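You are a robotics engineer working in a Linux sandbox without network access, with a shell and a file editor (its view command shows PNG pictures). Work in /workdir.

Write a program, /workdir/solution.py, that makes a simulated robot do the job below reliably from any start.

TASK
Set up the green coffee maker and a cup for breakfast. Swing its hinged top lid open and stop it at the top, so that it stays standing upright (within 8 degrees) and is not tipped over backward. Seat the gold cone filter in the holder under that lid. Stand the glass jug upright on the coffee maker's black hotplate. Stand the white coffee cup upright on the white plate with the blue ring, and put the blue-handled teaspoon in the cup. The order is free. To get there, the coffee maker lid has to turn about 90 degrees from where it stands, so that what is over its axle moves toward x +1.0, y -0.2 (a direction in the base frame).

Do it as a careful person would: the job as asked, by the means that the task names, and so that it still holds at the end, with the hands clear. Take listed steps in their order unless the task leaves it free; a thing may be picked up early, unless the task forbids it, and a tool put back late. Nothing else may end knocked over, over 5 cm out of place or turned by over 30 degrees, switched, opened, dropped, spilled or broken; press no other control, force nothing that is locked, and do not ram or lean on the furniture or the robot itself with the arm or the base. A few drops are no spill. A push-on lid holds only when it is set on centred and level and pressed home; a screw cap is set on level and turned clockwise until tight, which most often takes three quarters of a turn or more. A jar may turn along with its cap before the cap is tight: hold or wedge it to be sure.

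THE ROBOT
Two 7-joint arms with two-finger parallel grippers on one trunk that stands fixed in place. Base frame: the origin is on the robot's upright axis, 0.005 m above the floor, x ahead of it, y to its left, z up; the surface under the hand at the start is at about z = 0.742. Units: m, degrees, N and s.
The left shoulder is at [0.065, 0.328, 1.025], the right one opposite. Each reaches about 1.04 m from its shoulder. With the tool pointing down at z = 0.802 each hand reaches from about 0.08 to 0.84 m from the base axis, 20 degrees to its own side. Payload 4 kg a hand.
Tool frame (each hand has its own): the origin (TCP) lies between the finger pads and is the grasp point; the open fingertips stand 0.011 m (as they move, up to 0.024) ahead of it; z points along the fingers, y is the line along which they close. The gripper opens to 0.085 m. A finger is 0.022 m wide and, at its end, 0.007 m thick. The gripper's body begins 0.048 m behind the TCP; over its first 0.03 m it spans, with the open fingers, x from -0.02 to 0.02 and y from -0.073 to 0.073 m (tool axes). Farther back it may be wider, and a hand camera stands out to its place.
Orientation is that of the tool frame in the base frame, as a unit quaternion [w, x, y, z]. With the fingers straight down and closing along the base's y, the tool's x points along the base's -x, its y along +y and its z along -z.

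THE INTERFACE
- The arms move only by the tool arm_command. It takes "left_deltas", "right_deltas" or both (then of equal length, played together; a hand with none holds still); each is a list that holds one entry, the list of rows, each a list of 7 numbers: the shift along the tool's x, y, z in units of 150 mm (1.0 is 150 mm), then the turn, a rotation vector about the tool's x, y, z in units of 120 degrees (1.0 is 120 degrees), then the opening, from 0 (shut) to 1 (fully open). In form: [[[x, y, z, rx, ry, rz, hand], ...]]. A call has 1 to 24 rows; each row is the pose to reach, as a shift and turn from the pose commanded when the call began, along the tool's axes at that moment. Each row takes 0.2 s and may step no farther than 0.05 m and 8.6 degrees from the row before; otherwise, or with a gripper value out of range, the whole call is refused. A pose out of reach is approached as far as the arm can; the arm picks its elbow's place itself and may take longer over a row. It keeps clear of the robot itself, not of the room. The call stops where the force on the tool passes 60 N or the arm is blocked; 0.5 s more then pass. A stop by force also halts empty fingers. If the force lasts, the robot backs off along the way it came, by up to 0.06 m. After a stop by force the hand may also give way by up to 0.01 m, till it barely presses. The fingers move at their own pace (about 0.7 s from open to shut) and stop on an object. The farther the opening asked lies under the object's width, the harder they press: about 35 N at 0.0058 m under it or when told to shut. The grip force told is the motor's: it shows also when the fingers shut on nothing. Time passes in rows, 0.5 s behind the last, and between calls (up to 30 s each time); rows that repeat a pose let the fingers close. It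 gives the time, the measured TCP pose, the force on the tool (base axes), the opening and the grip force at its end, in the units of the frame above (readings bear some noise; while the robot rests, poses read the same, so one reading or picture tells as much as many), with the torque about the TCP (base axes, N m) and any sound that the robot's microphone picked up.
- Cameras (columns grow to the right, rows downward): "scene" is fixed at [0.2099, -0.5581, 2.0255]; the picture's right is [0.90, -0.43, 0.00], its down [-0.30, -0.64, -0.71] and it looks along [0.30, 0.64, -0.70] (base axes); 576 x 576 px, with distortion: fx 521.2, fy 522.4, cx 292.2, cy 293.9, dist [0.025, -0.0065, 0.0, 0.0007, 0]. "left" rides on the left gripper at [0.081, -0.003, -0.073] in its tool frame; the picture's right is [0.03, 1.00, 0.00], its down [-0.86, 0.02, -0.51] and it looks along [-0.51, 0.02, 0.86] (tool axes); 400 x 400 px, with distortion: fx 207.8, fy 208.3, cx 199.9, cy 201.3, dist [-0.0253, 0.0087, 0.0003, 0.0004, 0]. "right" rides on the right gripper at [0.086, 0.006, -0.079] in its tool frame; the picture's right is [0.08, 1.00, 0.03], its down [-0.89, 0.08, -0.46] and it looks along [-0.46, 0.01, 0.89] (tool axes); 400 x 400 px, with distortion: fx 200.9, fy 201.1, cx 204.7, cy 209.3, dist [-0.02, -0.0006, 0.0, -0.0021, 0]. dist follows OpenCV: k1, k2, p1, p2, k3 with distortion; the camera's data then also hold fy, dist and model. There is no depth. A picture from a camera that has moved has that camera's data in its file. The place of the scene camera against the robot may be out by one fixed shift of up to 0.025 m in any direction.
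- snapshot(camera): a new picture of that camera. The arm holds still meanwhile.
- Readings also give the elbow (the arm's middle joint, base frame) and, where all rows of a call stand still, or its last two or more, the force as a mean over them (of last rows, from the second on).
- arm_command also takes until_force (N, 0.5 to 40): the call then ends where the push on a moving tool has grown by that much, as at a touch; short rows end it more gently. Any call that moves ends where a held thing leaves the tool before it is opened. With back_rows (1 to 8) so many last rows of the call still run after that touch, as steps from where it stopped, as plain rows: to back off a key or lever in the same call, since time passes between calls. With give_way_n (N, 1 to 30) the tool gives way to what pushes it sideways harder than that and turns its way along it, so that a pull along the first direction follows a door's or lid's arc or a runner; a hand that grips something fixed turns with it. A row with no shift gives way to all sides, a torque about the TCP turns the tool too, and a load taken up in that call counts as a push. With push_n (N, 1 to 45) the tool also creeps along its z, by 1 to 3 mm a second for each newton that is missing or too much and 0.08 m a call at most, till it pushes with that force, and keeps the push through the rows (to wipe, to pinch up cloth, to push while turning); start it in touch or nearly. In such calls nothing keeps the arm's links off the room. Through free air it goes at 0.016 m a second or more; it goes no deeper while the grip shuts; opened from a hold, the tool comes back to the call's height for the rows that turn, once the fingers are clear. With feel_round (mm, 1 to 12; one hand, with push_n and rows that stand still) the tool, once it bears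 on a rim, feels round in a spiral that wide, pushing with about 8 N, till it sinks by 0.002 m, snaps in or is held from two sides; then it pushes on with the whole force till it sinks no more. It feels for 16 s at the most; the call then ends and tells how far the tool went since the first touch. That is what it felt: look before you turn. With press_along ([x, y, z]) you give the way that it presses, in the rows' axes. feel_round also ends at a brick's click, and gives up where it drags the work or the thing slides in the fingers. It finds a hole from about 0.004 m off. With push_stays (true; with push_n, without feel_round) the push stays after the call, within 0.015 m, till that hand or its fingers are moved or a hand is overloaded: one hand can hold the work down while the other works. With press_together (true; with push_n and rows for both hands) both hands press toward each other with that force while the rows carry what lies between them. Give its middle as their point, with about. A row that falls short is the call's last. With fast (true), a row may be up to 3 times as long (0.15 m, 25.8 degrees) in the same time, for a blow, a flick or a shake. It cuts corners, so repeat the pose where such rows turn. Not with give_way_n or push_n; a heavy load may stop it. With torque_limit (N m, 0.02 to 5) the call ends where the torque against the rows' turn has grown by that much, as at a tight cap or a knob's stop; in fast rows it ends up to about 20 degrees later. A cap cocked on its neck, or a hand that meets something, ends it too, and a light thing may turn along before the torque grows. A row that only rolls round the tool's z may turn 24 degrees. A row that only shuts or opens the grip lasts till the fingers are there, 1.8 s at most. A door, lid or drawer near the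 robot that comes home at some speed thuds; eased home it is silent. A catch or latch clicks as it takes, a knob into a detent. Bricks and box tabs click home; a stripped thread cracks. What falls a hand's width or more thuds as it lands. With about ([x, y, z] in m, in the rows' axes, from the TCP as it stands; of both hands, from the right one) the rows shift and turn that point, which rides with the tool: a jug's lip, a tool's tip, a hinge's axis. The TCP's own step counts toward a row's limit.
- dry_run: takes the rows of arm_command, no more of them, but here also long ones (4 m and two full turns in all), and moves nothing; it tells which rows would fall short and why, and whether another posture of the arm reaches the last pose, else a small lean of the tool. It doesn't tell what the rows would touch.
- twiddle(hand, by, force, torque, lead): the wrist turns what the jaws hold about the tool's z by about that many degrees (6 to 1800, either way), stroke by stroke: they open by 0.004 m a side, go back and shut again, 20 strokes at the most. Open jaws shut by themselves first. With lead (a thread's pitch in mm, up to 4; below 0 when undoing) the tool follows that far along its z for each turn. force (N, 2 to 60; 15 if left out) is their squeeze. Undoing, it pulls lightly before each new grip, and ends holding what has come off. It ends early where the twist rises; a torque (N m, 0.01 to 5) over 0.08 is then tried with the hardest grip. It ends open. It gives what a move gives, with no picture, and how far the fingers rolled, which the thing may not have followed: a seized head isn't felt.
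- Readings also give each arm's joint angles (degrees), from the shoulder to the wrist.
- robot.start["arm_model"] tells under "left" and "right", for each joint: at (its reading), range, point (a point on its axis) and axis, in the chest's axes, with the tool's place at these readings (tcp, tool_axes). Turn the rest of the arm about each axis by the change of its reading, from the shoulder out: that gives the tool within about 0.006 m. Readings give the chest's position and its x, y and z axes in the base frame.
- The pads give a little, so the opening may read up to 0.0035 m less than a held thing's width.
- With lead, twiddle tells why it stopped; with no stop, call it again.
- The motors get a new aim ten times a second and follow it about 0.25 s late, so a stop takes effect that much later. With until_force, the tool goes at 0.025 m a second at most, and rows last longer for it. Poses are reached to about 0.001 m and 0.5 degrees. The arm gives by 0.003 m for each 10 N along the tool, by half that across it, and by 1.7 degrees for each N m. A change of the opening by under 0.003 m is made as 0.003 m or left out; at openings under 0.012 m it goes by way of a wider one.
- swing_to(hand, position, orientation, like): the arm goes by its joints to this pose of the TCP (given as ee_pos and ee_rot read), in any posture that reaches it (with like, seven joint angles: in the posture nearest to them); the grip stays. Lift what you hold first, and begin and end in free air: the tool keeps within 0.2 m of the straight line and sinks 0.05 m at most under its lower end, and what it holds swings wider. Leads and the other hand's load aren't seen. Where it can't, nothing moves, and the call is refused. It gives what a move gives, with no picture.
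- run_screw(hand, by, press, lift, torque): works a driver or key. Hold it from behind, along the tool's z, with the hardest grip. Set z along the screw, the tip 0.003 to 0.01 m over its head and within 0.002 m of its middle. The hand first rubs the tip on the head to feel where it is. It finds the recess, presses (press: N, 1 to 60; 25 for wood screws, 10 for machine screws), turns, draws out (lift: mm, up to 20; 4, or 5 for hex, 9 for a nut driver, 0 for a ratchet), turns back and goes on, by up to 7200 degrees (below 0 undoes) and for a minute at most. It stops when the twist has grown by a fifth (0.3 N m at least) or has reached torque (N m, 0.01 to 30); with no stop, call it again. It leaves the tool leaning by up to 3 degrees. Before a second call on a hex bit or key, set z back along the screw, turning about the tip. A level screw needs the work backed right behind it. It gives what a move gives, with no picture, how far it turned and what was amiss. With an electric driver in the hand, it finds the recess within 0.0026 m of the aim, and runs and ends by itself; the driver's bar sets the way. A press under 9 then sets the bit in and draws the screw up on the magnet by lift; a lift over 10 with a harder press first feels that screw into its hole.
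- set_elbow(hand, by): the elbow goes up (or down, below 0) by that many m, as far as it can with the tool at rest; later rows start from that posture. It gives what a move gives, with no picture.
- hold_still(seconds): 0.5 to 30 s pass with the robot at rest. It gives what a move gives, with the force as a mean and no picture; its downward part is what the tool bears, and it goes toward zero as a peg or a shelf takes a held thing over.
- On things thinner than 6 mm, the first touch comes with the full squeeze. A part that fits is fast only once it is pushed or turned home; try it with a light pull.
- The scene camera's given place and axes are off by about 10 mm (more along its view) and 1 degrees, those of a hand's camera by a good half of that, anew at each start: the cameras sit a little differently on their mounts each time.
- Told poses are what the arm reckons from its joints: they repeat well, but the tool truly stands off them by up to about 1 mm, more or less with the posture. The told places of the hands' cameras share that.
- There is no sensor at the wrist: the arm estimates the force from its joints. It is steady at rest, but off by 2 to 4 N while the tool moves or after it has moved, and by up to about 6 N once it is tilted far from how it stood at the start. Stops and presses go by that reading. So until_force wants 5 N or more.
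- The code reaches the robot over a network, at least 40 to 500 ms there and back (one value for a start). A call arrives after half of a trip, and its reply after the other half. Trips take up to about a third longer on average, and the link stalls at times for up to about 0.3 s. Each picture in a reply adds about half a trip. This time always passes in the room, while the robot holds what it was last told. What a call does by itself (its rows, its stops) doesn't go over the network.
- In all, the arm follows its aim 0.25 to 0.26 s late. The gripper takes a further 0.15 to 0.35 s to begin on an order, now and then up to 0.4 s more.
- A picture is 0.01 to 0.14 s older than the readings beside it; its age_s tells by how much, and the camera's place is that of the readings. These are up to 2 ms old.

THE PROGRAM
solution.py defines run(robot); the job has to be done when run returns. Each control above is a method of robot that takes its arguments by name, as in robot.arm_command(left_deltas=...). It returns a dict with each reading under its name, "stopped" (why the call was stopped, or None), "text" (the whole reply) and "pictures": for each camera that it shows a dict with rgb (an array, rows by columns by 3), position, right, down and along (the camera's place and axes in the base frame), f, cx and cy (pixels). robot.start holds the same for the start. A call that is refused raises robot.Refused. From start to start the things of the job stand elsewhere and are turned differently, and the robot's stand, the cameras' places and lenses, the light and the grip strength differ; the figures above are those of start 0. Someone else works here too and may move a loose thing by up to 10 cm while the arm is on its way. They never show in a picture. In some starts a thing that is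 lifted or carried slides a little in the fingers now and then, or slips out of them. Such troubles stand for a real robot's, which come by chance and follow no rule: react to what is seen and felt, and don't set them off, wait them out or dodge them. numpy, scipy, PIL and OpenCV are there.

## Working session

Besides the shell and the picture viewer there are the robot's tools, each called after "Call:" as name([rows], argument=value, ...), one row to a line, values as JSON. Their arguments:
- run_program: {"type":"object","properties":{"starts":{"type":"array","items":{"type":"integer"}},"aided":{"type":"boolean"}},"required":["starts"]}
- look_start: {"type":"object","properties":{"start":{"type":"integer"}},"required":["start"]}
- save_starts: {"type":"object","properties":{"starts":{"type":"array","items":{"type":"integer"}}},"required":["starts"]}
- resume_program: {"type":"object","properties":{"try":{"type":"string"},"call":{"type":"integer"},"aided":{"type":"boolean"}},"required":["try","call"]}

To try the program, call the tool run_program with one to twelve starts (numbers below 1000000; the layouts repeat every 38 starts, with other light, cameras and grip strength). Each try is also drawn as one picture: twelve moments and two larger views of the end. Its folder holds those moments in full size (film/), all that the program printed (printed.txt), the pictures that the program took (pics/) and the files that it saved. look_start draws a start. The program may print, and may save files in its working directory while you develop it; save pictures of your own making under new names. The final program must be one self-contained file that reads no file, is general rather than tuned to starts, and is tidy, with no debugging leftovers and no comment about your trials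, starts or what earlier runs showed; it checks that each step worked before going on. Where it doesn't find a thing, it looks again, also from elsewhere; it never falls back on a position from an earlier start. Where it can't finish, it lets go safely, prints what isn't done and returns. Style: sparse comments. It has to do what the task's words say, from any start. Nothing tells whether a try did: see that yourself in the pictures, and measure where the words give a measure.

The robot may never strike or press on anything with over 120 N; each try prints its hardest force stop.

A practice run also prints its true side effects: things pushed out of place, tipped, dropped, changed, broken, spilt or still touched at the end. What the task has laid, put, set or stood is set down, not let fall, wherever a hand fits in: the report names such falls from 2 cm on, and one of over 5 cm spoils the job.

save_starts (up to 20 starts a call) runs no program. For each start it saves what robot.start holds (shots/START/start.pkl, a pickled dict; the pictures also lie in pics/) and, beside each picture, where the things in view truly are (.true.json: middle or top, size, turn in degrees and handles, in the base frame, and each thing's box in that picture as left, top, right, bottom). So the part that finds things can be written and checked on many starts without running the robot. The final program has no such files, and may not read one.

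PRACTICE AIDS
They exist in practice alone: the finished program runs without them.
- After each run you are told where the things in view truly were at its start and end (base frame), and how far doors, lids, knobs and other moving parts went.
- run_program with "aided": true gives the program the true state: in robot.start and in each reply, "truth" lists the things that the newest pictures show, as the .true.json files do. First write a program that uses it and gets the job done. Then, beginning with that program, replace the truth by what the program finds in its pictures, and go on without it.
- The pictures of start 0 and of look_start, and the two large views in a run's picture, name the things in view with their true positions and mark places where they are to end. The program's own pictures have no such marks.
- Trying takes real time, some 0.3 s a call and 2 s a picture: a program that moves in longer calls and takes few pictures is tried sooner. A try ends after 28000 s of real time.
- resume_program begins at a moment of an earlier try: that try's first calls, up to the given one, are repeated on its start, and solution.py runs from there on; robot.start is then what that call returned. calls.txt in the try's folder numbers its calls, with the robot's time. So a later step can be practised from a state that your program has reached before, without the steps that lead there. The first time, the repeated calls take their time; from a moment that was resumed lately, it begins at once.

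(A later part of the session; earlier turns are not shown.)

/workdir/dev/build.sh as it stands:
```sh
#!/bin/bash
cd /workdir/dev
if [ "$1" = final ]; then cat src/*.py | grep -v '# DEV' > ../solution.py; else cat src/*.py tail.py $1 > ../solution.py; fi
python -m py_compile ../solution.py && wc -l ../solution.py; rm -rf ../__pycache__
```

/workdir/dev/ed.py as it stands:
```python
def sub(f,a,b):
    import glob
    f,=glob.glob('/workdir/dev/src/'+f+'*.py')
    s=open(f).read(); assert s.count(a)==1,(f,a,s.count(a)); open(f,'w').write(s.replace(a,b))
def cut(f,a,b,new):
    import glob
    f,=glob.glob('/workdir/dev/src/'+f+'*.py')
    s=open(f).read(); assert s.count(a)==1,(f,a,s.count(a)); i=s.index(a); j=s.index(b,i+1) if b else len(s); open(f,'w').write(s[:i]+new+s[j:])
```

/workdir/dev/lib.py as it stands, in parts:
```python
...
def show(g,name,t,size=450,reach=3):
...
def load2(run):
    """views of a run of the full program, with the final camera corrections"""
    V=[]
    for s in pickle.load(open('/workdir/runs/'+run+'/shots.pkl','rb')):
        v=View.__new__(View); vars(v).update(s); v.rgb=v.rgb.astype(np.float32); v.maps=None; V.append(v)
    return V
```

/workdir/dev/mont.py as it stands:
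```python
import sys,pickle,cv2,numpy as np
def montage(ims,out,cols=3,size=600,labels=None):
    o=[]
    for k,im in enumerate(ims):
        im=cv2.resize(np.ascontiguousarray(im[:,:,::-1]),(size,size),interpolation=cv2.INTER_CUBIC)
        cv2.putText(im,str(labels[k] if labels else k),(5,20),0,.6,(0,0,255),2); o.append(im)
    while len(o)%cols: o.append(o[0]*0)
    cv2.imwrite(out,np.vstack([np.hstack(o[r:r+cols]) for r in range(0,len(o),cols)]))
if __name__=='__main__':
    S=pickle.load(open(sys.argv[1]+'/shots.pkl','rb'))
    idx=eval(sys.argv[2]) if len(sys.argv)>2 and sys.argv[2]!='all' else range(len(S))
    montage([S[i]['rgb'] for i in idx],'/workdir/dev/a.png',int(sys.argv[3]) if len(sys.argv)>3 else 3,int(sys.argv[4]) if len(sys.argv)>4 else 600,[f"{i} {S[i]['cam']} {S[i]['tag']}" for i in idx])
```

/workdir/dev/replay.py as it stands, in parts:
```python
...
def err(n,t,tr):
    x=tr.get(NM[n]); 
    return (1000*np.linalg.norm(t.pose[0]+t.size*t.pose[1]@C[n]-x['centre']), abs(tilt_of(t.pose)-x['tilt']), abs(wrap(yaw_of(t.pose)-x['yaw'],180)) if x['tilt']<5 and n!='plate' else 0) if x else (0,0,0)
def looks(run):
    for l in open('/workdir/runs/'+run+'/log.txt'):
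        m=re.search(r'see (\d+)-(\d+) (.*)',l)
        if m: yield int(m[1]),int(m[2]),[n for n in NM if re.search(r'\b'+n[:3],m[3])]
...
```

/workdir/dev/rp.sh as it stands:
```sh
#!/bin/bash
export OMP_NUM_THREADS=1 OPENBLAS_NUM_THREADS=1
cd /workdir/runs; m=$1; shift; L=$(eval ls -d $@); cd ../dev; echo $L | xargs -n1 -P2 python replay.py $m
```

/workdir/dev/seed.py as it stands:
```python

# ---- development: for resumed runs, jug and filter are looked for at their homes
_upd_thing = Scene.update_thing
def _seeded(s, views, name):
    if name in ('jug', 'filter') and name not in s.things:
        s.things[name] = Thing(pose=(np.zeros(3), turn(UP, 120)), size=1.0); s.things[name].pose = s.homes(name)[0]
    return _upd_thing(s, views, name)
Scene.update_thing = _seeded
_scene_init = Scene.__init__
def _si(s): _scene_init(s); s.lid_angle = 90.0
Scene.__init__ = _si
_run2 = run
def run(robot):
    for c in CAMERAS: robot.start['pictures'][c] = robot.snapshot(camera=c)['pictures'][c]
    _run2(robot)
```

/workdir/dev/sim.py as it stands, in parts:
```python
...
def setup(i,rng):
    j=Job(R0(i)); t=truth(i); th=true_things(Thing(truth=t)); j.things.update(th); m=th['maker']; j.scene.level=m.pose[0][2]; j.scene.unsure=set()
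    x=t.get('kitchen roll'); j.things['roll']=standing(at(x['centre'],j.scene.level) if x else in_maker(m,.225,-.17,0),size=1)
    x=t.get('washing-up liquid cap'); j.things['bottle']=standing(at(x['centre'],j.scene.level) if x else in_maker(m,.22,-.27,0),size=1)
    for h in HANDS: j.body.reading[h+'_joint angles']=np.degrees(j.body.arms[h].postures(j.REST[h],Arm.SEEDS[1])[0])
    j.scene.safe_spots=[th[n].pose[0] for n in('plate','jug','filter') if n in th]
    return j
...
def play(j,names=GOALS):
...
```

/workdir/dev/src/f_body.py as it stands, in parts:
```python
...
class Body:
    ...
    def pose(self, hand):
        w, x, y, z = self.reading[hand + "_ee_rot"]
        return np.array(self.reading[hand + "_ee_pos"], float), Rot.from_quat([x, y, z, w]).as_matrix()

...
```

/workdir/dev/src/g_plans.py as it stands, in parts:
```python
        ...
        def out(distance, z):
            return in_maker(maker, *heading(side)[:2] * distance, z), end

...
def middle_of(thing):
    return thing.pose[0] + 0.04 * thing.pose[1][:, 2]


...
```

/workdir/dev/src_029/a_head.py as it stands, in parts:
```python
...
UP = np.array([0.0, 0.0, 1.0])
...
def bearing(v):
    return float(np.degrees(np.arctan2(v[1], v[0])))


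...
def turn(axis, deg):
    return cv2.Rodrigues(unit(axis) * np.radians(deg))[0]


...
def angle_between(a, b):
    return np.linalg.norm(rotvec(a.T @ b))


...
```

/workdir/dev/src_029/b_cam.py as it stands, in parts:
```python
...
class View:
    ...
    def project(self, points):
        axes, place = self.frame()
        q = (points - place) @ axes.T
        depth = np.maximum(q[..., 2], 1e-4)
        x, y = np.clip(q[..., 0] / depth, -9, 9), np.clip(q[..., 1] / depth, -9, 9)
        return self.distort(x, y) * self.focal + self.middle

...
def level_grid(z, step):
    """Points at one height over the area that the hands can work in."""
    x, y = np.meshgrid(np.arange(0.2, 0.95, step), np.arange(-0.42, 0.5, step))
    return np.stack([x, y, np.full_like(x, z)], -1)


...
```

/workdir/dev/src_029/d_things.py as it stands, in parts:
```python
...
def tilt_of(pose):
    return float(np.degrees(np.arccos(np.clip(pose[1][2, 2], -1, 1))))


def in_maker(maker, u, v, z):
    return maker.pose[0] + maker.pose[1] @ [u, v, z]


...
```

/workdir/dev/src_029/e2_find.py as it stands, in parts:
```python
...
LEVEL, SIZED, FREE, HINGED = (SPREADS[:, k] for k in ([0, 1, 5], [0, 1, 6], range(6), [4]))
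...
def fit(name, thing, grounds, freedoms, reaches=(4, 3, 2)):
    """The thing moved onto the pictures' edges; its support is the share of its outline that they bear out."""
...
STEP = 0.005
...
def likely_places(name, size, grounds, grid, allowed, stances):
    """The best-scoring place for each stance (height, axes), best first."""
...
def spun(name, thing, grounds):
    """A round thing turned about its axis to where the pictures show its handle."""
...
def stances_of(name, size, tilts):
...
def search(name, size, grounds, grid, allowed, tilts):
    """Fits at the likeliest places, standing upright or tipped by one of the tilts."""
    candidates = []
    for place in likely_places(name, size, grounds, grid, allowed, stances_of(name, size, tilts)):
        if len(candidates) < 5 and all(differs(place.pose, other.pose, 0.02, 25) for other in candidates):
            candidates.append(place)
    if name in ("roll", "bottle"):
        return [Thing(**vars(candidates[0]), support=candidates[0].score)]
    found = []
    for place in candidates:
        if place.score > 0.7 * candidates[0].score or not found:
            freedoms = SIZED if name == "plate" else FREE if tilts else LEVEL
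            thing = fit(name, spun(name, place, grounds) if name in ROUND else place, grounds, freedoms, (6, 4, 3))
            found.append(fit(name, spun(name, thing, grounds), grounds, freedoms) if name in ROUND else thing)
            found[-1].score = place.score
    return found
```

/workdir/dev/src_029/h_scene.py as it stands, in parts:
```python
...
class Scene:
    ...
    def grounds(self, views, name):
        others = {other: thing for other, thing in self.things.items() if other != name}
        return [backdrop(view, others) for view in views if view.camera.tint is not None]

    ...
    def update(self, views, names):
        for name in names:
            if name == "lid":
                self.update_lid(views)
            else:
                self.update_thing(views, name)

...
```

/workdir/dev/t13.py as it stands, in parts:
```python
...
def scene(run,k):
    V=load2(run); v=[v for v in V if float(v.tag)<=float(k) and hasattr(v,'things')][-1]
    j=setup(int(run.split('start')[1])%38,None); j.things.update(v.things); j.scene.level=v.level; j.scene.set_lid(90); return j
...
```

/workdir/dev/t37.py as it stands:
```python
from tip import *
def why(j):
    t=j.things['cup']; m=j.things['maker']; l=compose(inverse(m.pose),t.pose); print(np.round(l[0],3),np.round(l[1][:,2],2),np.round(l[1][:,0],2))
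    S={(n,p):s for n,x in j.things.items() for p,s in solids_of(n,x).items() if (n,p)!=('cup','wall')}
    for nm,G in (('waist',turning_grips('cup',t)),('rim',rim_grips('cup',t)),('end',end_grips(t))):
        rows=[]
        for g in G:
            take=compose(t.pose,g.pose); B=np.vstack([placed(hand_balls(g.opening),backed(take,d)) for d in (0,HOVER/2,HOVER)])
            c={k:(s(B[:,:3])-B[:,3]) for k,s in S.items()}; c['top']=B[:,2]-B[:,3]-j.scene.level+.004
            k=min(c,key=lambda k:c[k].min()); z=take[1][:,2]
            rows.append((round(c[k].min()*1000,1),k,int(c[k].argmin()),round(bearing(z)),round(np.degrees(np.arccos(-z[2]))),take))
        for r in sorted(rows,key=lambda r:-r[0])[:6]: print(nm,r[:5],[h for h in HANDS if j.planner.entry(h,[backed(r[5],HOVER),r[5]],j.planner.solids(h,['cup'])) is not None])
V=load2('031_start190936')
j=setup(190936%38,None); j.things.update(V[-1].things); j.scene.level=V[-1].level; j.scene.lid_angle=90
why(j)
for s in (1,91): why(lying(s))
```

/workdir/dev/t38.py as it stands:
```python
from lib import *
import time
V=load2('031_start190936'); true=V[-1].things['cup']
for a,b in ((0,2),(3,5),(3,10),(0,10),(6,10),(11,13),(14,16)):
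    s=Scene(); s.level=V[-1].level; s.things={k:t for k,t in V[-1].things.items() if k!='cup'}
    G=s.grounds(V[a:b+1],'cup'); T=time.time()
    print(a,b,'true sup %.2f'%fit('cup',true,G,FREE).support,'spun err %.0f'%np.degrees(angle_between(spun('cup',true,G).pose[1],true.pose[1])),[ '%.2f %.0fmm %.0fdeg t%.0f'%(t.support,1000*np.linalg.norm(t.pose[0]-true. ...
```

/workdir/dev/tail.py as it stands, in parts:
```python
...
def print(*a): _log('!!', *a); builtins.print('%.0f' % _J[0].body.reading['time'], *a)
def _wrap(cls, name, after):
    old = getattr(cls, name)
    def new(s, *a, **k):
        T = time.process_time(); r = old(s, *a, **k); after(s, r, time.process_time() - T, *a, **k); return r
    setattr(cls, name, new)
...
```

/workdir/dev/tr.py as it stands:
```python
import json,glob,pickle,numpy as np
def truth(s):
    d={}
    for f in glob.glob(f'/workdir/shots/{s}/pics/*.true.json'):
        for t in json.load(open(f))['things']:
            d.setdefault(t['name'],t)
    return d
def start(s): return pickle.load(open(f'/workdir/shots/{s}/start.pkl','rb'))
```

```bash
cd /workdir/dev; diff -r src src_029 | grep -c '^[<>]'; cat > t39.py <<'E'
from lib import *
V=load2('031_start190936'); true=V[-1].things['cup']
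for a,b in ((0,2),(3,10),(6,10)):
    s=Scene(); s.level=V[-1].level; s.things={k:t for k,t in V[-1].things.items() if k!='cup'}
    G=s.grounds(V[a:b+1],'cup'); grid=level_grid(s.level,STEP)
    u,v,_=np.moveaxis((grid-s.things['maker'].pose[0])@s.things['maker'].pose[1],-1,0); allowed=(-.34<u)&(u<.26)&(-.41<v)&(v<.29)
    P=likely_places('cup',true.size,G,grid,allowed,stances_of('cup',true.size,(62,86)))
    print(a,b)
    for k,p in enumerate(P):
        ang=np.degrees(np.arccos(p.pose[1][:,2]@true.pose[1][:,2]))
        if k<8 or ang<20:
            t=fit('cup',spun('cup',p,G),G,FREE,(6,4,3)); t=fit('cup',spun('cup',t,G),G,FREE)
            print('  ',k,'%.2f'%p.score,'tilt %.0f az %.0f'%(tilt_of(p.pose),bearing(p.pose[1][:,2])),'mid off %.0f'%(1000*np.linalg.norm(middle_of(p)-middle_of(true))),'-> %.2f %.0fmm %.0fdeg'%(t.support,1000*np.linalg.norm(t.pose[0]-true.pose[0]),np.degrees(angle_between(t.pose[1],true.pose[1]))))
E
OMP_NUM_THREADS=1 python t39.py; for r in 015_start17 015_start23 016_start29 016_start37 017_start74 020_start108; do echo $r; grep "TRUE coffee cup" ../runs/$r/log.txt | awk '$(NF-1)>20' | head -2; done; echo; grep -h -c "" /dev/null; grep "TRUE coffee \(filter\|jug\)" ../runs/*/log.txt | awk '$(NF-1)>28' | cut -c9-110 | head -20
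```

```text
20
0 2
   0 0.58 tilt 62 az 90 mid off 15 -> 0.34 50mm 96deg
   1 0.56 tilt 62 az 120 mid off 8 -> 0.31 54mm 145deg
   2 0.56 tilt 86 az 105 mid off 13 -> 0.49 57mm 108deg
   3 0.56 tilt 62 az 105 mid off 10 -> 0.30 53mm 109deg
   4 0.55 tilt 62 az 135 mid off 4 -> 0.32 55mm 144deg
   5 0.55 tilt 62 az 75 mid off 16 -> 0.29 37mm 76deg
   6 0.54 tilt 86 az -60 mid off 21 -> 0.26 46mm 134deg
   7 0.54 tilt 62 az 0 mid off 18 -> 0.44 16mm 53deg
   31 0.50 tilt 62 az -15 mid off 7 -> 0.85 1mm 1deg
   33 0.49 tilt 86 az 0 mid off 7 -> 0.82 2mm 10deg
   37 0.49 tilt 62 az 15 mid off 15 -> 0.86 1mm 4deg
3 10
   0 0.57 tilt 62 az 135 mid off 4 -> 0.26 59mm 147deg
   1 0.56 tilt 62 az 120 mid off 8 -> 0.24 59mm 144deg
   2 0.55 tilt 86 az 105 mid off 12 -> 0.37 55mm 128deg
   3 0.55 tilt 62 az 150 mid off 2 -> 0.27 65mm 114deg
   4 0.55 tilt 62 az 105 mid off 7 -> 0.24 58mm 122deg
   5 0.54 tilt 86 az 120 mid off 8 -> 0.36 57mm 124deg
   6 0.54 tilt 86 az -135 mid off 12 -> 0.37 62mm 130deg
   7 0.54 tilt 62 az 75 mid off 16 -> 0.24 50mm 95deg
   14 0.53 tilt 62 az 0 mid off 18 -> 0.44 16mm 60deg
   32 0.50 tilt 62 az 15 mid off 15 -> 0.81 1mm 6deg
   42 0.48 tilt 86 az 0 mid off 29 -> 0.28 27mm 177deg
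   43 0.48 tilt 62 az -15 mid off 7 -> 0.81 1mm 3deg
6 10
   0 0.54 tilt 86 az 15 mid off 17 -> 0.29 21mm 176deg
   1 0.54 tilt 86 az 105 mid off 12 -> 0.29 52mm 133deg
   2 0.53 tilt 86 az 120 mid off 11 -> 0.38 61mm 128deg
   3 0.53 tilt 62 az 150 mid off 2 -> 0.21 65mm 159deg
   4 0.52 tilt 86 az 30 mid off 18 -> 0.29 26mm 66deg
   5 0.52 tilt 62 az 135 mid off 4 -> 0.26 56mm 141deg
   6 0.51 tilt 86 az 60 mid off 32 -> 0.18 50mm 60deg
   7 0.51 tilt 62 az 180 mid off 5 -> 0.28 67mm 131deg
   33 0.47 tilt 62 az 0 mid off 4 -> 0.61 4mm 9deg
   36 0.46 tilt 86 az 0 mid off 29 -> 0.24 31mm 175deg
   45 0.45 tilt 62 az 15 mid off 15 -> 0.22 19mm 123deg
   47 0.43 tilt 62 az -15 mid off 5 -> 0.71 2mm 56deg
015_start17
 344.4    TRUE coffee cup [0.553, -0.058, 0.922] -83.0 65 0.861
015_start23
016_start29
 516.1    TRUE coffee cup [0.475, -0.115, 0.925] -143.0 65 0.865
016_start37
 367.3    TRUE coffee cup [0.523, -0.144, 0.938] -10.0 67 0.875
017_start74
 507.4    TRUE coffee cup [0.485, 0.019, 0.931] 61.0 65 0.889
020_start108

0
013_start27/log.txt:  91.2    TRUE coffee jug [0.425, 0.284, 0.965] 133.0 34 0.853
015_start15/log.txt: 219.1    TRUE coffee filter [0.508, -0.115, 0.944] 125.0 70 0.852
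015_start15/log.txt: 250.6    TRUE coffee filter [0.5, -0.13, 0.944] 117.0 70 0.847
015_start15/log.txt: 541.9    TRUE coffee filter [0.498, -0.131, 0.944] 115.0 70 0.847
015_start15/log.txt: 728.2    TRUE coffee filter [0.491, -0.149, 0.944] 119.0 70 0.844
015_start15/log.txt: 743.5    TRUE coffee filter [0.504, -0.163, 0.944] 122.0 71 0.85
015_start15/log.txt: 752.4    TRUE coffee filter [0.511, -0.173, 0.944] 122.0 70 0.862
015_start15/log.txt: 812.6    TRUE coffee filter [0.508, -0.168, 0.943] 122.0 71 0.856
015_start19/log.txt: 251.3    TRUE coffee filter [0.594, -0.214, 0.935] -64.0 72 0.835
015_start22/log.txt: 549.1    TRUE coffee jug [0.18, 0.44, 0.81] 15.0 103 0.698
015_start23/log.txt: 158.4    TRUE coffee jug [0.423, 0.283, 0.965] 122.0 33 0.859
015_start23/log.txt: 243.3    TRUE coffee filter [0.528, -0.066, 0.936] -62.0 70 0.837
015_start26/log.txt: 217.0    TRUE coffee filter [0.614, -0.246, 0.939] 36.0 71 0.84
015_start26/log.txt: 243.6    TRUE coffee filter [0.606, -0.229, 0.939] 51.0 71 0.84
015_start26/log.txt: 349.4    TRUE coffee filter [0.591, -0.225, 0.939] 65.0 71 0.84
015_start26/log.txt: 384.2    TRUE coffee filter [0.571, -0.216, 0.94] 79.0 67 0.839
016_start29/log.txt:  91.3    TRUE coffee jug [0.43, 0.232, 0.974] 114.0 33 0.868
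016_start29/log.txt: 282.5    TRUE coffee filter [0.541, -0.626, 0.792] 144.0 70 0.696
016_start31/log.txt: 293.4    TRUE coffee filter [0.518, 0.008, 0.942] 116.0 72 0.843
016_start31/log.txt: 443.0    TRUE coffee filter [0.378, -0.09, 0.948] -80.0 77 0.852
```

```bash
cd /workdir/dev; export OMP_NUM_THREADS=1 OPENBLAS_NUM_THREADS=1; (time ./rp.sh all '028_* 015_start17 016_start29 016_start37 017_start74') > base3.txt 2>&1; cut -c1-260 base3.txt
```

```text
015_start17 78  0
016_start29 74 51-53 filter? 0.08 e500/70/0; 54-62 filter? 0.06 e500/70/0; 63-71 filter? 0.09 e500/70/0; 72-74 filter? 0.09 e500/70/0; 75-83 filter? 0.07 e500/70/0; 84-92 filter? 0.07 e500/70/0; 93-95 filter? 0.13 e500/70/0; 98-100 filter? 0.10 e500/70/0 17
016_start37 108  0
017_start74 107 61-63 filter? 0.08 e124/79/0 1
028_start570031 82 74-76 jug 0.67 e8/0/1 1
028_start380374 60  0
028_start570070 60 68-70 cup 0.37 e8/0/1 1
028_start570109 74  0
028_start570148 74  0
028_start570187 86 86-88 filter? 0.00 e2/0/0; 89-91 filter? 0.00 e2/0/0 2
028_start570226 82 11-13 jug 0.63 e14/0/0 1
028_start570265 80  0
028_start570269 88  0
028_start760377 98 98-100 filter? 0.00 e3/0/3; 101-103 filter? 0.00 e3/0/3 2

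real	1m38.770s
user	3m0.715s
sys	0m9.145s
```

```bash
cd /workdir/dev; export OMP_NUM_THREADS=1 OPENBLAS_NUM_THREADS=1; python - <<'E'
from ed import *
sub('e2_find','''    candidates = []
''','''    candidates, most = [], 24 if tilts and name == "cup" else 5
''')
sub('e2_find','len(candidates) < 5 and','len(candidates) < most and')
E
python t38.py; (time ./rp.sh all '028_* 015_start17 016_start29 016_start37 017_start74') > new3.txt 2>&1; diff <(sort base3.txt) <(sort new3.txt) | cut -c1-260
cat > t40.py <<'E'
# every logged look at a lying cup, searched afresh
from replay import *
for run in ('015_start17','016_start29','016_start37','017_start74','031_start190936'):
    V=load2(run); out=[]
    for a,b,names in looks(run):
        vs=V[a:b+1]; x=vs[-1].truth.get('coffee cup')
        if not x or 'cup' not in names or not 60<x['tilt']<70 or len(out)>7: continue
        s=Scene(); s.level=vs[-1].level; s.things={k:t for k,t in vs[-1].things.items() if k!='cup'}
        s.update(vs,['cup']); out.append('%.2f e%.0f/%.0f'%(s.last['cup'].support,*err('cup',s.last['cup'],vs[-1].truth)[:2]))
    print(run,out)
E
python t40.py
```

```text
0 2 true sup 0.84 spun err 2 ['0.21 30mm 130deg t0', '0.22 32mm 129deg t5', '0.87 2mm 3deg t69'] 1.9s
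3 5 true sup 0.83 spun err 2 ['0.21 30mm 130deg t0', '0.21 31mm 129deg t4', '0.86 3mm 3deg t70'] 1.9s
3 10 true sup 0.80 spun err 2 ['0.19 30mm 71deg t0', '0.20 34mm 65deg t8', '0.81 1mm 3deg t66'] 4.5s
0 10 true sup 0.83 spun err 2 ['0.19 29mm 71deg t0', '0.25 35mm 61deg t13', '0.83 1mm 6deg t66'] 6.2s
6 10 true sup 0.76 spun err 58 ['0.20 30mm 68deg t0', '0.19 33mm 67deg t5', '0.61 4mm 9deg t61'] 3.2s
11 13 true sup 0.66 spun err 4 ['0.02 510mm 122deg t0', '0.04 509mm 122deg t2', '0.68 1mm 1deg t67'] 2.1s
14 16 true sup 0.84 spun err 0 ['0.21 30mm 129deg t0', '0.23 31mm 127deg t2', '0.85 2mm 3deg t69'] 1.9s
16,18c16,18
< real	1m38.770s
< sys	0m9.145s
< user	3m0.715s
---
> real	2m3.097s
> sys	0m10.849s
> user	3m48.387s
015_start17 ['0.64 e2/5', '0.63 e4/1', '0.57 e4/2', '0.64 e2/5', '0.66 e4/1', '0.64 e4/0', '0.65 e2/4', '0.69 e3/1']
016_start29 ['0.26 e6/65', '0.16 e8/65', '0.48 e22/24', '0.46 e27/5', '0.21 e6/65', '0.65 e26/1', '0.54 e24/4', '0.21 e10/65']
016_start37 ['0.76 e3/1', '0.79 e3/0', '0.62 e1/3', '0.48 e23/1']
017_start74 ['0.82 e4/5', '0.29 e2/65', '0.05 e503/65', '0.84 e3/5', '0.09 e78/65', '0.11 e497/65', '0.09 e493/65']
031_start190936 ['0.83 e3/2', '0.69 e28/2', '0.86 e5/4', '0.86 e3/1', '0.85 e5/4', '0.87 e4/1']
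```

```bash
cd /workdir/dev; export OMP_NUM_THREADS=1 OPENBLAS_NUM_THREADS=1; cat > t41.py <<'E'
from replay import *
from PIL import Image
ims=[]
for run in ('016_start29','017_start74'):
    V=load2(run); n=0
    for a,b,names in looks(run):
        vs=V[a:b+1]; x=vs[-1].truth.get('coffee cup')
        if not x or 'cup' not in names or not 60<x['tilt']<70 or n>3: continue
        n+=1; s=Scene(); s.level=vs[-1].level; s.things={k:t for k,t in vs[-1].things.items() if k!='cup'}
        s.update(vs,['cup']); t=s.last['cup']; print(run,a,b,x['centre'],'%.2f'%t.support,{k:np.round(q.pose[0][:2],2).tolist() for k,q in s.things.items() if k in('filter','plate')})
        v=vs[-1]; c=v.project(np.array(x['centre'])).astype(int); ims.append(cv2.resize(v.rgb[c[1]-50:c[1]+50,c[0]-50:c[0]+50].astype(np.uint8),(300,300)))
Image.fromarray(np.vstack([np.hstack(ims[:4]),np.hstack(ims[4:8])])).save('m.png')
E
python t41.py; ./build.sh seed.py
```

```text
016_start29 98 100 [0.475, -0.115, 0.925] 0.26 {'plate': [0.41, -0.01], 'filter': [0.43, -0.17]}
016_start29 101 109 [0.475, -0.115, 0.925] 0.16 {'plate': [0.41, -0.01], 'filter': [0.43, -0.17]}
016_start29 110 118 [0.475, -0.115, 0.925] 0.48 {'plate': [0.41, -0.01], 'filter': [0.43, -0.17]}
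016_start29 119 121 [0.475, -0.115, 0.925] 0.46 {'plate': [0.41, -0.01], 'filter': [0.43, -0.17]}
017_start74 112 114 [0.485, 0.019, 0.931] 0.82 {'plate': [0.38, 0.07], 'filter': [0.6, 0.1]}
017_start74 115 117 [0.485, 0.019, 0.931] 0.29 {'plate': [0.38, 0.07], 'filter': [0.59, 0.1]}
017_start74 118 120 [0.485, 0.019, 0.931] 0.05 {'plate': [0.38, 0.07], 'filter': [0.59, 0.1]}
017_start74 121 123 [0.485, 0.019, 0.931] 0.84 {'plate': [0.38, 0.07], 'filter': [0.59, 0.1]}
1811 ../solution.py
```

View /workdir/dev/m.png

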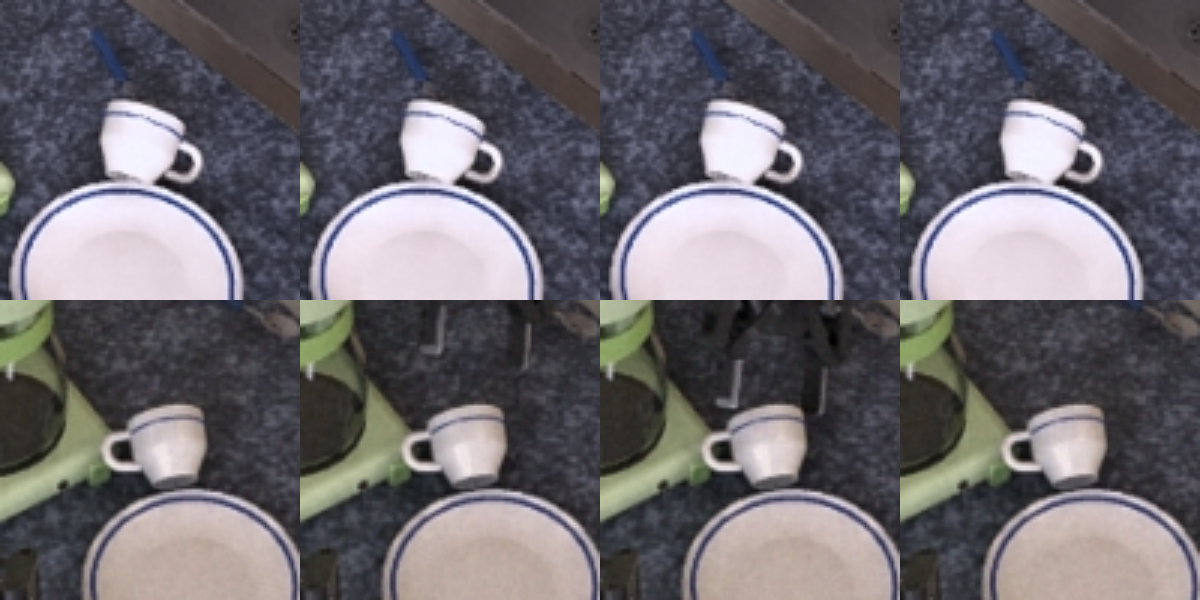

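Call:
resume_program(try="029_start190936", call=166, aided=true)

```text
start 190936: the program ran to its end; ended at 345 s after 31 calls; force stops 0; side effects: coffee cup1 tipped; picture: runs/032_start190936/film.png
truly, at the start (base frame, m): coffee maker lid middle [0.693, 0.053, 1.21], turned to -0.0 degrees (shut 0.0, open 100.0); coffee filter middle [0.402, -0.192, 0.951], turned 173.0 degrees; coffee jug middle [0.415, 0.189, 0.966], turned 26.0 degrees; coffee maker hotplate top [0.644, 0.057, 0.927], turned -96.0 degrees; coffee cup middle [0.615, -0.104, 0.926], turned -47.0 degrees; side plate middle [0.441, -0.006, 0.908], turned -90.0 degrees; teaspoon middle [0.712, -0.121, 0.901], turned -59.0 degrees; coffee cup1 top [0.605, -0.094, 0.901], turned -47.0 degrees; hob plus key middle [0.4, 0.384, 0.869], slid to -0.0 (shut 0.0, open 0.002); hob minus key middle [0.402, 0.434, 0.869], slid to -0.0 (shut 0.0, open 0.002); small front ring key middle [0.404, 0.523, 0.869], slid to -0.0 (shut 0.0, open 0.002); large back ring key middle [0.405, 0.585, 0.869], slid to -0.0 (shut 0.0, open 0.002); oven temperature dial middle [0.334, 0.422, 0.765], turned to 0.0 degrees (shut 0.0, open 300.0); small back ring key middle [0.407, 0.647, 0.869], slid to -0.0 (shut 0.0, open 0.002); coffee maker switch middle [0.559, 0.013, 0.912], turned to -10.0 degrees (shut -10.0, open 10.0)
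truly, at the end (base frame, m): coffee maker lid middle [0.825, 0.04, 1.341], turned to 89.9 degrees (shut 0.0, open 100.0); coffee filter middle [0.647, 0.06, 1.143], turned -150.0 degrees; coffee jug middle [0.633, 0.081, 0.997], turned 115.0 degrees; coffee maker hotplate top [0.644, 0.057, 0.927], turned -96.0 degrees; coffee cup middle [0.574, -0.067, 0.921], turned -74.0 degrees; side plate middle [0.441, -0.006, 0.908], turned -91.0 degrees; teaspoon middle [0.712, -0.121, 0.901], turned -59.0 degrees; coffee cup1 top [0.548, -0.056, 0.917], turned -74.0 degrees; hob plus key middle [0.4, 0.384, 0.869], slid to -0.0 (shut 0.0, open 0.002); hob minus key middle [0.402, 0.434, 0.869], slid to -0.0 (shut 0.0, open 0.002); small front ring key middle [0.404, 0.523, 0.869], slid to -0.0 (shut 0.0, open 0.002)
truly, parts that move: coffee maker lid turns from 0 (shut) to 100 (open) degrees: -0 at the start, -0 to 89.9 on the way, 89.9 at the end; hob plus key slides from 0 (shut) to 2 (open) mm: -0 at the start, -0 to -0 on the way, -0 at the end; hob minus key slides from 0 (shut) to 2 (open) mm: -0 at the start, -0 to -0 on the way, -0 at the end; small front ring key slides from 0 (shut) to 2 (open) mm: -0 at the start, -0 to -0 on the way, -0 at the end; large back ring key slides from 0 (shut) to 2 (open) mm: -0 at the start, -0 to -0 on the way, -0 at the end; oven temperature dial turns from 0 (shut) to 300 (open) degrees: 0 at the start, 0 to 0 on the way, 0 at the end; small back ring key slides from 0 (shut) to 2 (open) mm: -0 at the start, -0 to -0 on the way, -0 at the end; coffee maker switch turns from -10 (shut) to 10 (open) degrees: -10 at the start, -10 to -10 on the way, -10 at the end
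310 cup: no hand can take it from where it is
310 cup: no hand can take it from where it is
310 cup: no hand can take it from where it is
310 Not done: the cup is to stand on the plate; the spoon is to be in the cup
```

```bash
cd /workdir/dev; grep -v "plan cup None" ../runs/032_start190936/log.txt | cut -c1-200; sed -i 's/031_start/032_start/; s/end_grips/cramped_grips/; /lying(s)/d' t37.py; OMP_NUM_THREADS=1 python t37.py | sed 's/np.float64//'
```

```text
 274.5 see 0-5 mak 0.51 e12 0.4s
 309.5 see 0-10 mak 0.62 e2 0.6s
 309.5 lid 90.6 sup 0.76 true 89.9 1.0s
 309.5 see 0-10 bot 0.92 e rol 1.00 e pla 0.98 e1 jug 0.69 e3 fil 0.61 e2 cup 0.68 e4 t73 spo 0.88 e1 mak 0.69 e2 lid 0.76 e t91 8.2s
 309.5 !! cup: no hand can take it from where it is
 309.5 lid 90.6 sup 0.69 true 89.9 0.3s
 309.5 see 11-13 mak 0.71 e2 lid 0.69 e t91 pla 0.97 e1 jug 0.65 e4 fil 0.60 e1 cup 0.84 e3 t68 spo 0.82 e1 0.7s
 309.5 !! cup: no hand can take it from where it is
 309.5 lid 90.7 sup 0.70 true 89.9 0.3s
 309.5 see 14-16 mak 0.70 e2 lid 0.70 e t91 pla 0.97 e1 jug 0.67 e3 fil 0.64 e2 cup 0.84 e3 t67 spo 0.81 e1 0.7s
 309.5 !! cup: no hand can take it from where it is
 309.5 lid 90.5 sup 0.72 true 89.9 0.3s
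 309.5 see 17-19 mak 0.70 e2 lid 0.72 e t91 pla 0.97 e1 jug 0.68 e3 fil 0.61 e2 cup 0.85 e3 t66 spo 0.82 e1 0.8s
 309.5 !! Not done: the cup is to stand on the plate; the spoon is to be in the cup
[-0.09  -0.121  0.022] [0.91 0.1  0.4 ] [ 0.27 -0.88 -0.4 ]
waist ((0.9), ('cup', 'handle'), 6, 26, 26) ['left', 'right']
waist ((0.9), ('cup', 'handle'), 3, 26, 26) ['left', 'right']
waist ((-1.2), ('cup', 'handle'), 9, 74, 11) ['right']
waist ((-1.2), ('cup', 'handle'), 0, 74, 11) ['right']
waist ((-2.1), ('cup', 'handle'), 5, 137, 50) []
waist ((-2.4), ('cup', 'handle'), 9, 144, 15) ['right']
rim ((22.2), ('maker', 'base'), 0, 131, 48) []
rim ((10.8), ('jug', 'wall'), 20, 138, 34) []
rim ((-3.4), ('cup', 'handle'), 9, 150, 26) []
rim ((-3.4), ('cup', 'handle'), 0, 150, 26) []
rim ((-4.2), ('cup', 'handle'), 4, 135, 38) []
rim ((-5.4), ('maker', 'column'), 29, -176, 21) []
end ((5.8), ('cup', 'handle'), 6, 26, 26) ['left', 'right']
end ((5.8), ('cup', 'handle'), 3, 26, 26) ['left', 'right']
end ((5.2), 'top', 32, 85, 77) ['right']
end ((4.7), ('plate', 'rim'), 3, 81, 68) ['right']
end ((4.2), ('plate', 'rim'), 6, 76, 59) ['right']
end ((4.2), ('plate', 'rim'), 3, 76, 59) ['right']
```

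```bash
cd /workdir/dev; cat > t42.py <<'E'
from sim import *
for run in ('031_start190936','032_start190936'):
    V=load2(run)
    j=setup(190936%38,None); j.things.update(V[-1].things); j.scene.level=V[-1].level; j.scene.lid_angle=90
    print(run,'as in a whole try',play(j,['cup']))
    V=load2(run); j.things.update(V[-1].things); j.scene.safe_spots=[j.things[n].pose[0] for n in ('plate','jug','filter')]
    print(run,'safe spots as when resumed',play(j,['cup']))
E
OMP_NUM_THREADS=1 python t42.py
```

```text
031_start190936 as in a whole try (True, ['Cwr18/24', 'Cwr-46/44', 'Cwl-45/25'])
031_start190936 safe spots as when resumed (False, ['NO-cup', 'NO-cup'])
032_start190936 as in a whole try (True, ['Cwr26/25', 'Cwr-48/43', 'Cwl-45/25'])
032_start190936 safe spots as when resumed (False, ['NO-cup', 'NO-cup'])
```

```bash
cd /workdir/dev; cat >> seed.py <<'E'
_wrap(Job, 'survey', lambda s, r, T: setattr(s.scene, 'safe_spots', [s.things['plate'].pose[0], in_maker(s.things['maker'], -.24, .11, 0), in_maker(s.things['maker'], -.215, -.27, 0)]))
E
./build.sh seed.py
```

```text
1812 ../solution.py
```

Call:
resume_program(try="029_start190936", call=166, aided=true)

```text
start 190936: the program ran to its end; ended at 522 s after 129 calls; force stops 0; side effects: coffee cup1 tipped; picture: runs/033_start190936/film.png
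truly, at the start (base frame, m): coffee maker lid middle [0.693, 0.053, 1.21], turned to -0.0 degrees (shut 0.0, open 100.0); coffee filter middle [0.402, -0.192, 0.951], turned 173.0 degrees; coffee jug middle [0.415, 0.189, 0.966], turned 26.0 degrees; coffee maker hotplate top [0.644, 0.057, 0.927], turned -96.0 degrees; coffee cup middle [0.615, -0.104, 0.926], turned -47.0 degrees; side plate middle [0.441, -0.006, 0.908], turned -90.0 degrees; teaspoon middle [0.712, -0.121, 0.901], turned -59.0 degrees; coffee cup1 top [0.605, -0.094, 0.901], turned -47.0 degrees; hob plus key middle [0.4, 0.384, 0.869], slid to -0.0 (shut 0.0, open 0.002); hob minus key middle [0.402, 0.434, 0.869], slid to -0.0 (shut 0.0, open 0.002); small front ring key middle [0.404, 0.523, 0.869], slid to -0.0 (shut 0.0, open 0.002); large back ring key middle [0.405, 0.585, 0.869], slid to -0.0 (shut 0.0, open 0.002); oven temperature dial middle [0.334, 0.422, 0.765], turned to 0.0 degrees (shut 0.0, open 300.0); small back ring key middle [0.407, 0.647, 0.869], slid to -0.0 (shut 0.0, open 0.002); coffee maker switch middle [0.559, 0.013, 0.912], turned to -10.0 degrees (shut -10.0, open 10.0)
truly, at the end (base frame, m): coffee maker lid middle [0.825, 0.04, 1.341], turned to 89.9 degrees (shut 0.0, open 100.0); coffee filter middle [0.647, 0.06, 1.143], turned -150.0 degrees; coffee jug middle [0.633, 0.081, 0.997], turned 115.0 degrees; coffee maker hotplate top [0.644, 0.057, 0.927], turned -96.0 degrees; coffee cup middle [0.5, -0.129, 0.921], turned 45.0 degrees; side plate middle [0.441, -0.006, 0.908], turned -91.0 degrees; teaspoon middle [0.712, -0.121, 0.901], turned -59.0 degrees; coffee cup1 top [0.503, -0.157, 0.917], turned 45.0 degrees; hob plus key middle [0.4,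 0.384, 0.869], slid to -0.0 (shut 0.0, open 0.002); hob minus key middle [0.402, 0.434, 0.869], slid to -0.0 (shut 0.0, open 0.002); small front ring key middle [0.404, 0.523, 0.869], slid to -0.0 (shut 0.0, open 0.002)
truly, parts that move: coffee maker lid turns from 0 (shut) to 100 (open) degrees: -0 at the start, -0 to 89.9 on the way, 89.9 at the end; hob plus key slides from 0 (shut) to 2 (open) mm: -0 at the start, -0 to -0 on the way, -0 at the end; hob minus key slides from 0 (shut) to 2 (open) mm: -0 at the start, -0 to -0 on the way, -0 at the end; small front ring key slides from 0 (shut) to 2 (open) mm: -0 at the start, -0 to -0 on the way, -0 at the end; large back ring key slides from 0 (shut) to 2 (open) mm: -0 at the start, -0 to -0 on the way, -0 at the end; oven temperature dial turns from 0 (shut) to 300 (open) degrees: 0 at the start, 0 to 0 on the way, 0 at the end; small back ring key slides from 0 (shut) to 2 (open) mm: -0 at the start, -0 to -0 on the way, -0 at the end; coffee maker switch turns from -10 (shut) to 10 (open) degrees: -10 at the start, -10 to -10 on the way, -10 at the end
379 cup: it is no longer as it was
404 cup: it is no longer as it was
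433 cup: the cup has been moved
468 cup: it is no longer as it was
479 cup: no hand can take it from where it is
479 cup: no hand can take it from where it is
479 Not done: the cup is to stand on the plate; the spoon is to be in the cup
```

```bash
cd /workdir/dev; grep -v "plan cup None\| lid 9" ../runs/033_start190936/log.txt | sed -E 's/mak [^c]*cup/cup/; s/ spo.*//' | cut -c1-150 | awk '/plan cup/{last=$0; n++; next} {if(n){print last" (x"n")"; n=0} print}'
```

```text
 274.5 see 0-5 mak 0.51 e12 0.3s
 309.2 see 0-10 mak 0.63 e2 0.6s
 309.2 see 0-10 bot 0.92 e rol 1.00 e pla 0.98 e1 jug 0.69 e3 fil 0.61 e2 cup 0.73 e4 t71
 309.2 plan cup ('right', 0.0, [63.0, 33.0, 5.0, 95.0, 44.0, 76.0, 27.0]) 0.1s (x2)
 330.5  grip r 0.085 0.0851 
 335.5 see 11-13 cup 0.69 e3 t68
 339.2  move r [0.5678, -0.0635, 0.9651] off 0.5 F [-1.3, -0.9, 1.7] w 0.0851 7  
 339.2 see 14-16 cup 0.59 e4 t68
 342.2  move r [0.5775, -0.0572, 0.9428] off 0.9 F [-1.2, 0.1, 0.0] w 0.0851 7  
 342.2 see 17-19 cup 0.60 e4 t67
 345.5  grip r 0 0.0675 
 346.5  move r [0.5754, -0.0566, 0.9718] off 0.8 F [-0.2, -2.4, -0.6] w 0.0675   
 348.4  move r [0.5544, -0.0682, 0.9715] off 0.8 F [0.1, 0.2, -2.4] w 0.0675   
 350.2  move r [0.5198, -0.0909, 0.9713] off 0.9 F [-0.3, 0.1, -0.6] w 0.0675   
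 352.0  move r [0.4844, -0.1301, 0.9549] off 1.1 F [-0.1, 0.0, -1.1] w 0.0675   
 352.0    TRUE coffee cup [0.498, -0.129, 0.933] 42.0 69 0.874
 352.0 see 20-22 mak 0.74 e2 pla 0.89 e1 jug 0.59 e4 fil 0.49 e7
 352.0 held cup sup 0.66 mm 0.8 deg 0.7 e 2 > 2
 354.3  move r [0.4852, -0.1294, 0.9538] off 0.9 F [-1.5, 1.0, -1.4] w 0.0675   
 355.8  move r [0.4837, -0.1293, 0.9441] off 2.2 F [-1.2, 0.2, 1.1] w 0.0675 6  
 357.0  move r [0.4836, -0.1292, 0.9441] off 8.2 F [-0.1, 0.6, -2.6] w 0.0675 6  the force on the tool changed by as muc 
 359.0  grip r 0.085 0.0851 
 360.7  move r [0.5048, -0.1404, 1.0044] off 0.6 F [-1.1, -0.6, -1.4] w 0.0851   
 365.0    TRUE coffee cup [0.5, -0.129, 0.921] 45.0 65 0.86
 365.0 see 23-25 cup 0.63 e3 t72
 365.0 plan cup ('left', 0.0, [53.0, 25.0, 7.0, 89.0, -3.0, 41.0, -0.0]) 0.4s (x2)
 368.9  grip r 0.085 0.0851 
 375.2 see 26-28 cup 0.65 e6 t77
 378.7  move r [0.4672, -0.1139, 0.9505] off 0.7 F [-1.8, -3.3, -0.7] w 0.0851 7  
 378.7 see 29-31 cup 0.42 e5 t78
 378.7 !! cup: it is no longer as it was
 384.3  move r [0.4319, -0.0743, 0.9888] off 0.9 F [0.0, -2.4, -1.6] w 0.0851   
 391.7 see 32-34 cup 0.58 e6 t80
 391.7 plan cup ('left', 0.0, [52.0, 25.0, 6.0, 88.0, -3.0, 42.0, -1.0]) 0.4s (x2)
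 395.1  grip r 0.085 0.0851 
 400.5 see 35-37 cup 0.62 e5 t79
 403.8  move r [0.4706, -0.1162, 0.9575] off 1.0 F [0.3, -2.1, -0.7] w 0.0851 7  
 403.8 see 38-40 cup 0.55 e7 t88
 403.8 !! cup: it is no longer as it was
 409.7  move r [0.4421, -0.0848, 1.0075] off 0.8 F [-0.2, -2.8, -1.3] w 0.0851   
 415.0 see 41-43 cup 0.61 e10 t96
 415.0 plan cup ('right', 0.0, [15.0, 22.0, -39.0, 100.0, 43.0, 66.0, -101.0]) 0.4s (x2)
 420.7  grip r 0.085 0.0851 
 432.7 see 44-46 cup 0.70 e2 t70
 432.7 !! cup: the cup has been moved
 438.4  move r [0.4585, -0.0199, 1.0045] off 0.5 F [0.5, -3.9, -2.2] w 0.0851   
 450.1 see 47-49 cup 0.66 e3 t64
 450.1 plan cup ('right', 0.0, [27.0, 24.0, -39.0, 108.0, 59.0, 72.0, -124.0]) 0.4s (x2)
 453.6  grip r 0.085 0.0851 
 458.8 see 50-52 cup 0.62 e5 t60
 462.5  move r [0.4684, -0.1173, 0.9551] off 0.4 F [0.2, -3.0, -1.4] w 0.0851 7  
 462.5 see 53-55 cup 0.53 e6 t63
 468.0  move r [0.481, -0.1257, 0.9358] off 0.6 F [0.2, -0.7, -0.1] w 0.0851 7  
 468.0 see 56-58 cup 0.42 e9 t64
 468.0 !! cup: it is no longer as it was
 473.7  move r [0.4429, -0.1039, 0.9846] off 0.9 F [-1.3, -1.3, -2.2] w 0.0851   
 478.8 see 59-61 cup 0.55 e16 t60
 478.8 !! cup: no hand can take it from where it is
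 478.8 see 62-64 cup 0.59 e16 t59
 478.8 !! cup: no hand can take it from where it is
 478.8 see 65-67 cup 0.57 e16 t60
 478.8 !! Not done: the cup is to stand on the plate; the
```

```bash
cd /workdir/dev; cat > t43.py <<'E'
from lib import *
from PIL import Image
V=load2('033_start190936'); ims=[]
for a in (23,38,59):
    vs=V[a:a+3]; s=Scene(); s.things=vs[-1].things
    ims.append(np.hstack([show(g,'cup',s.things['cup'],330) for g in s.grounds(vs,'cup')]))
Image.fromarray(np.vstack(ims)).save('m.png')
for run in ('031_start190936','032_start190936','033_start190936','016_start37','017_start74','015_start17'):
  for v in load2(run):
    t=getattr(v,'things',{}).get('cup')
    if t and tilt_of(t.pose)>45 and getattr(t,'support',0)>.75:
        R=t.pose[1]; S=(turn(UP,bearing(R[:,2]))@turn([0,1,0],tilt_of(t.pose))).T@R
        print(run,v.number,'%.2f tilt %.0f spin %.0f h %.4f'%(t.support,tilt_of(t.pose),bearing(S[:,0]),(t.pose[0][2]-v.level)/t.size))
E
OMP_NUM_THREADS=1 python t43.py
```

```text
031_start190936 16 0.84 tilt 67 spin -67 h 0.0214
031_start190936 19 0.86 tilt 67 spin -67 h 0.0211
031_start190936 22 0.86 tilt 67 spin -68 h 0.0211
031_start190936 25 0.86 tilt 67 spin -68 h 0.0210
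032_start190936 13 0.84 tilt 68 spin -64 h 0.0218
032_start190936 16 0.84 tilt 67 spin -64 h 0.0215
032_start190936 19 0.85 tilt 66 spin -64 h 0.0210
016_start37 89 0.77 tilt 66 spin 166 h 0.0188
017_start74 114 0.82 tilt 70 spin 94 h 0.0234
017_start74 123 0.83 tilt 66 spin 94 h 0.0210
```

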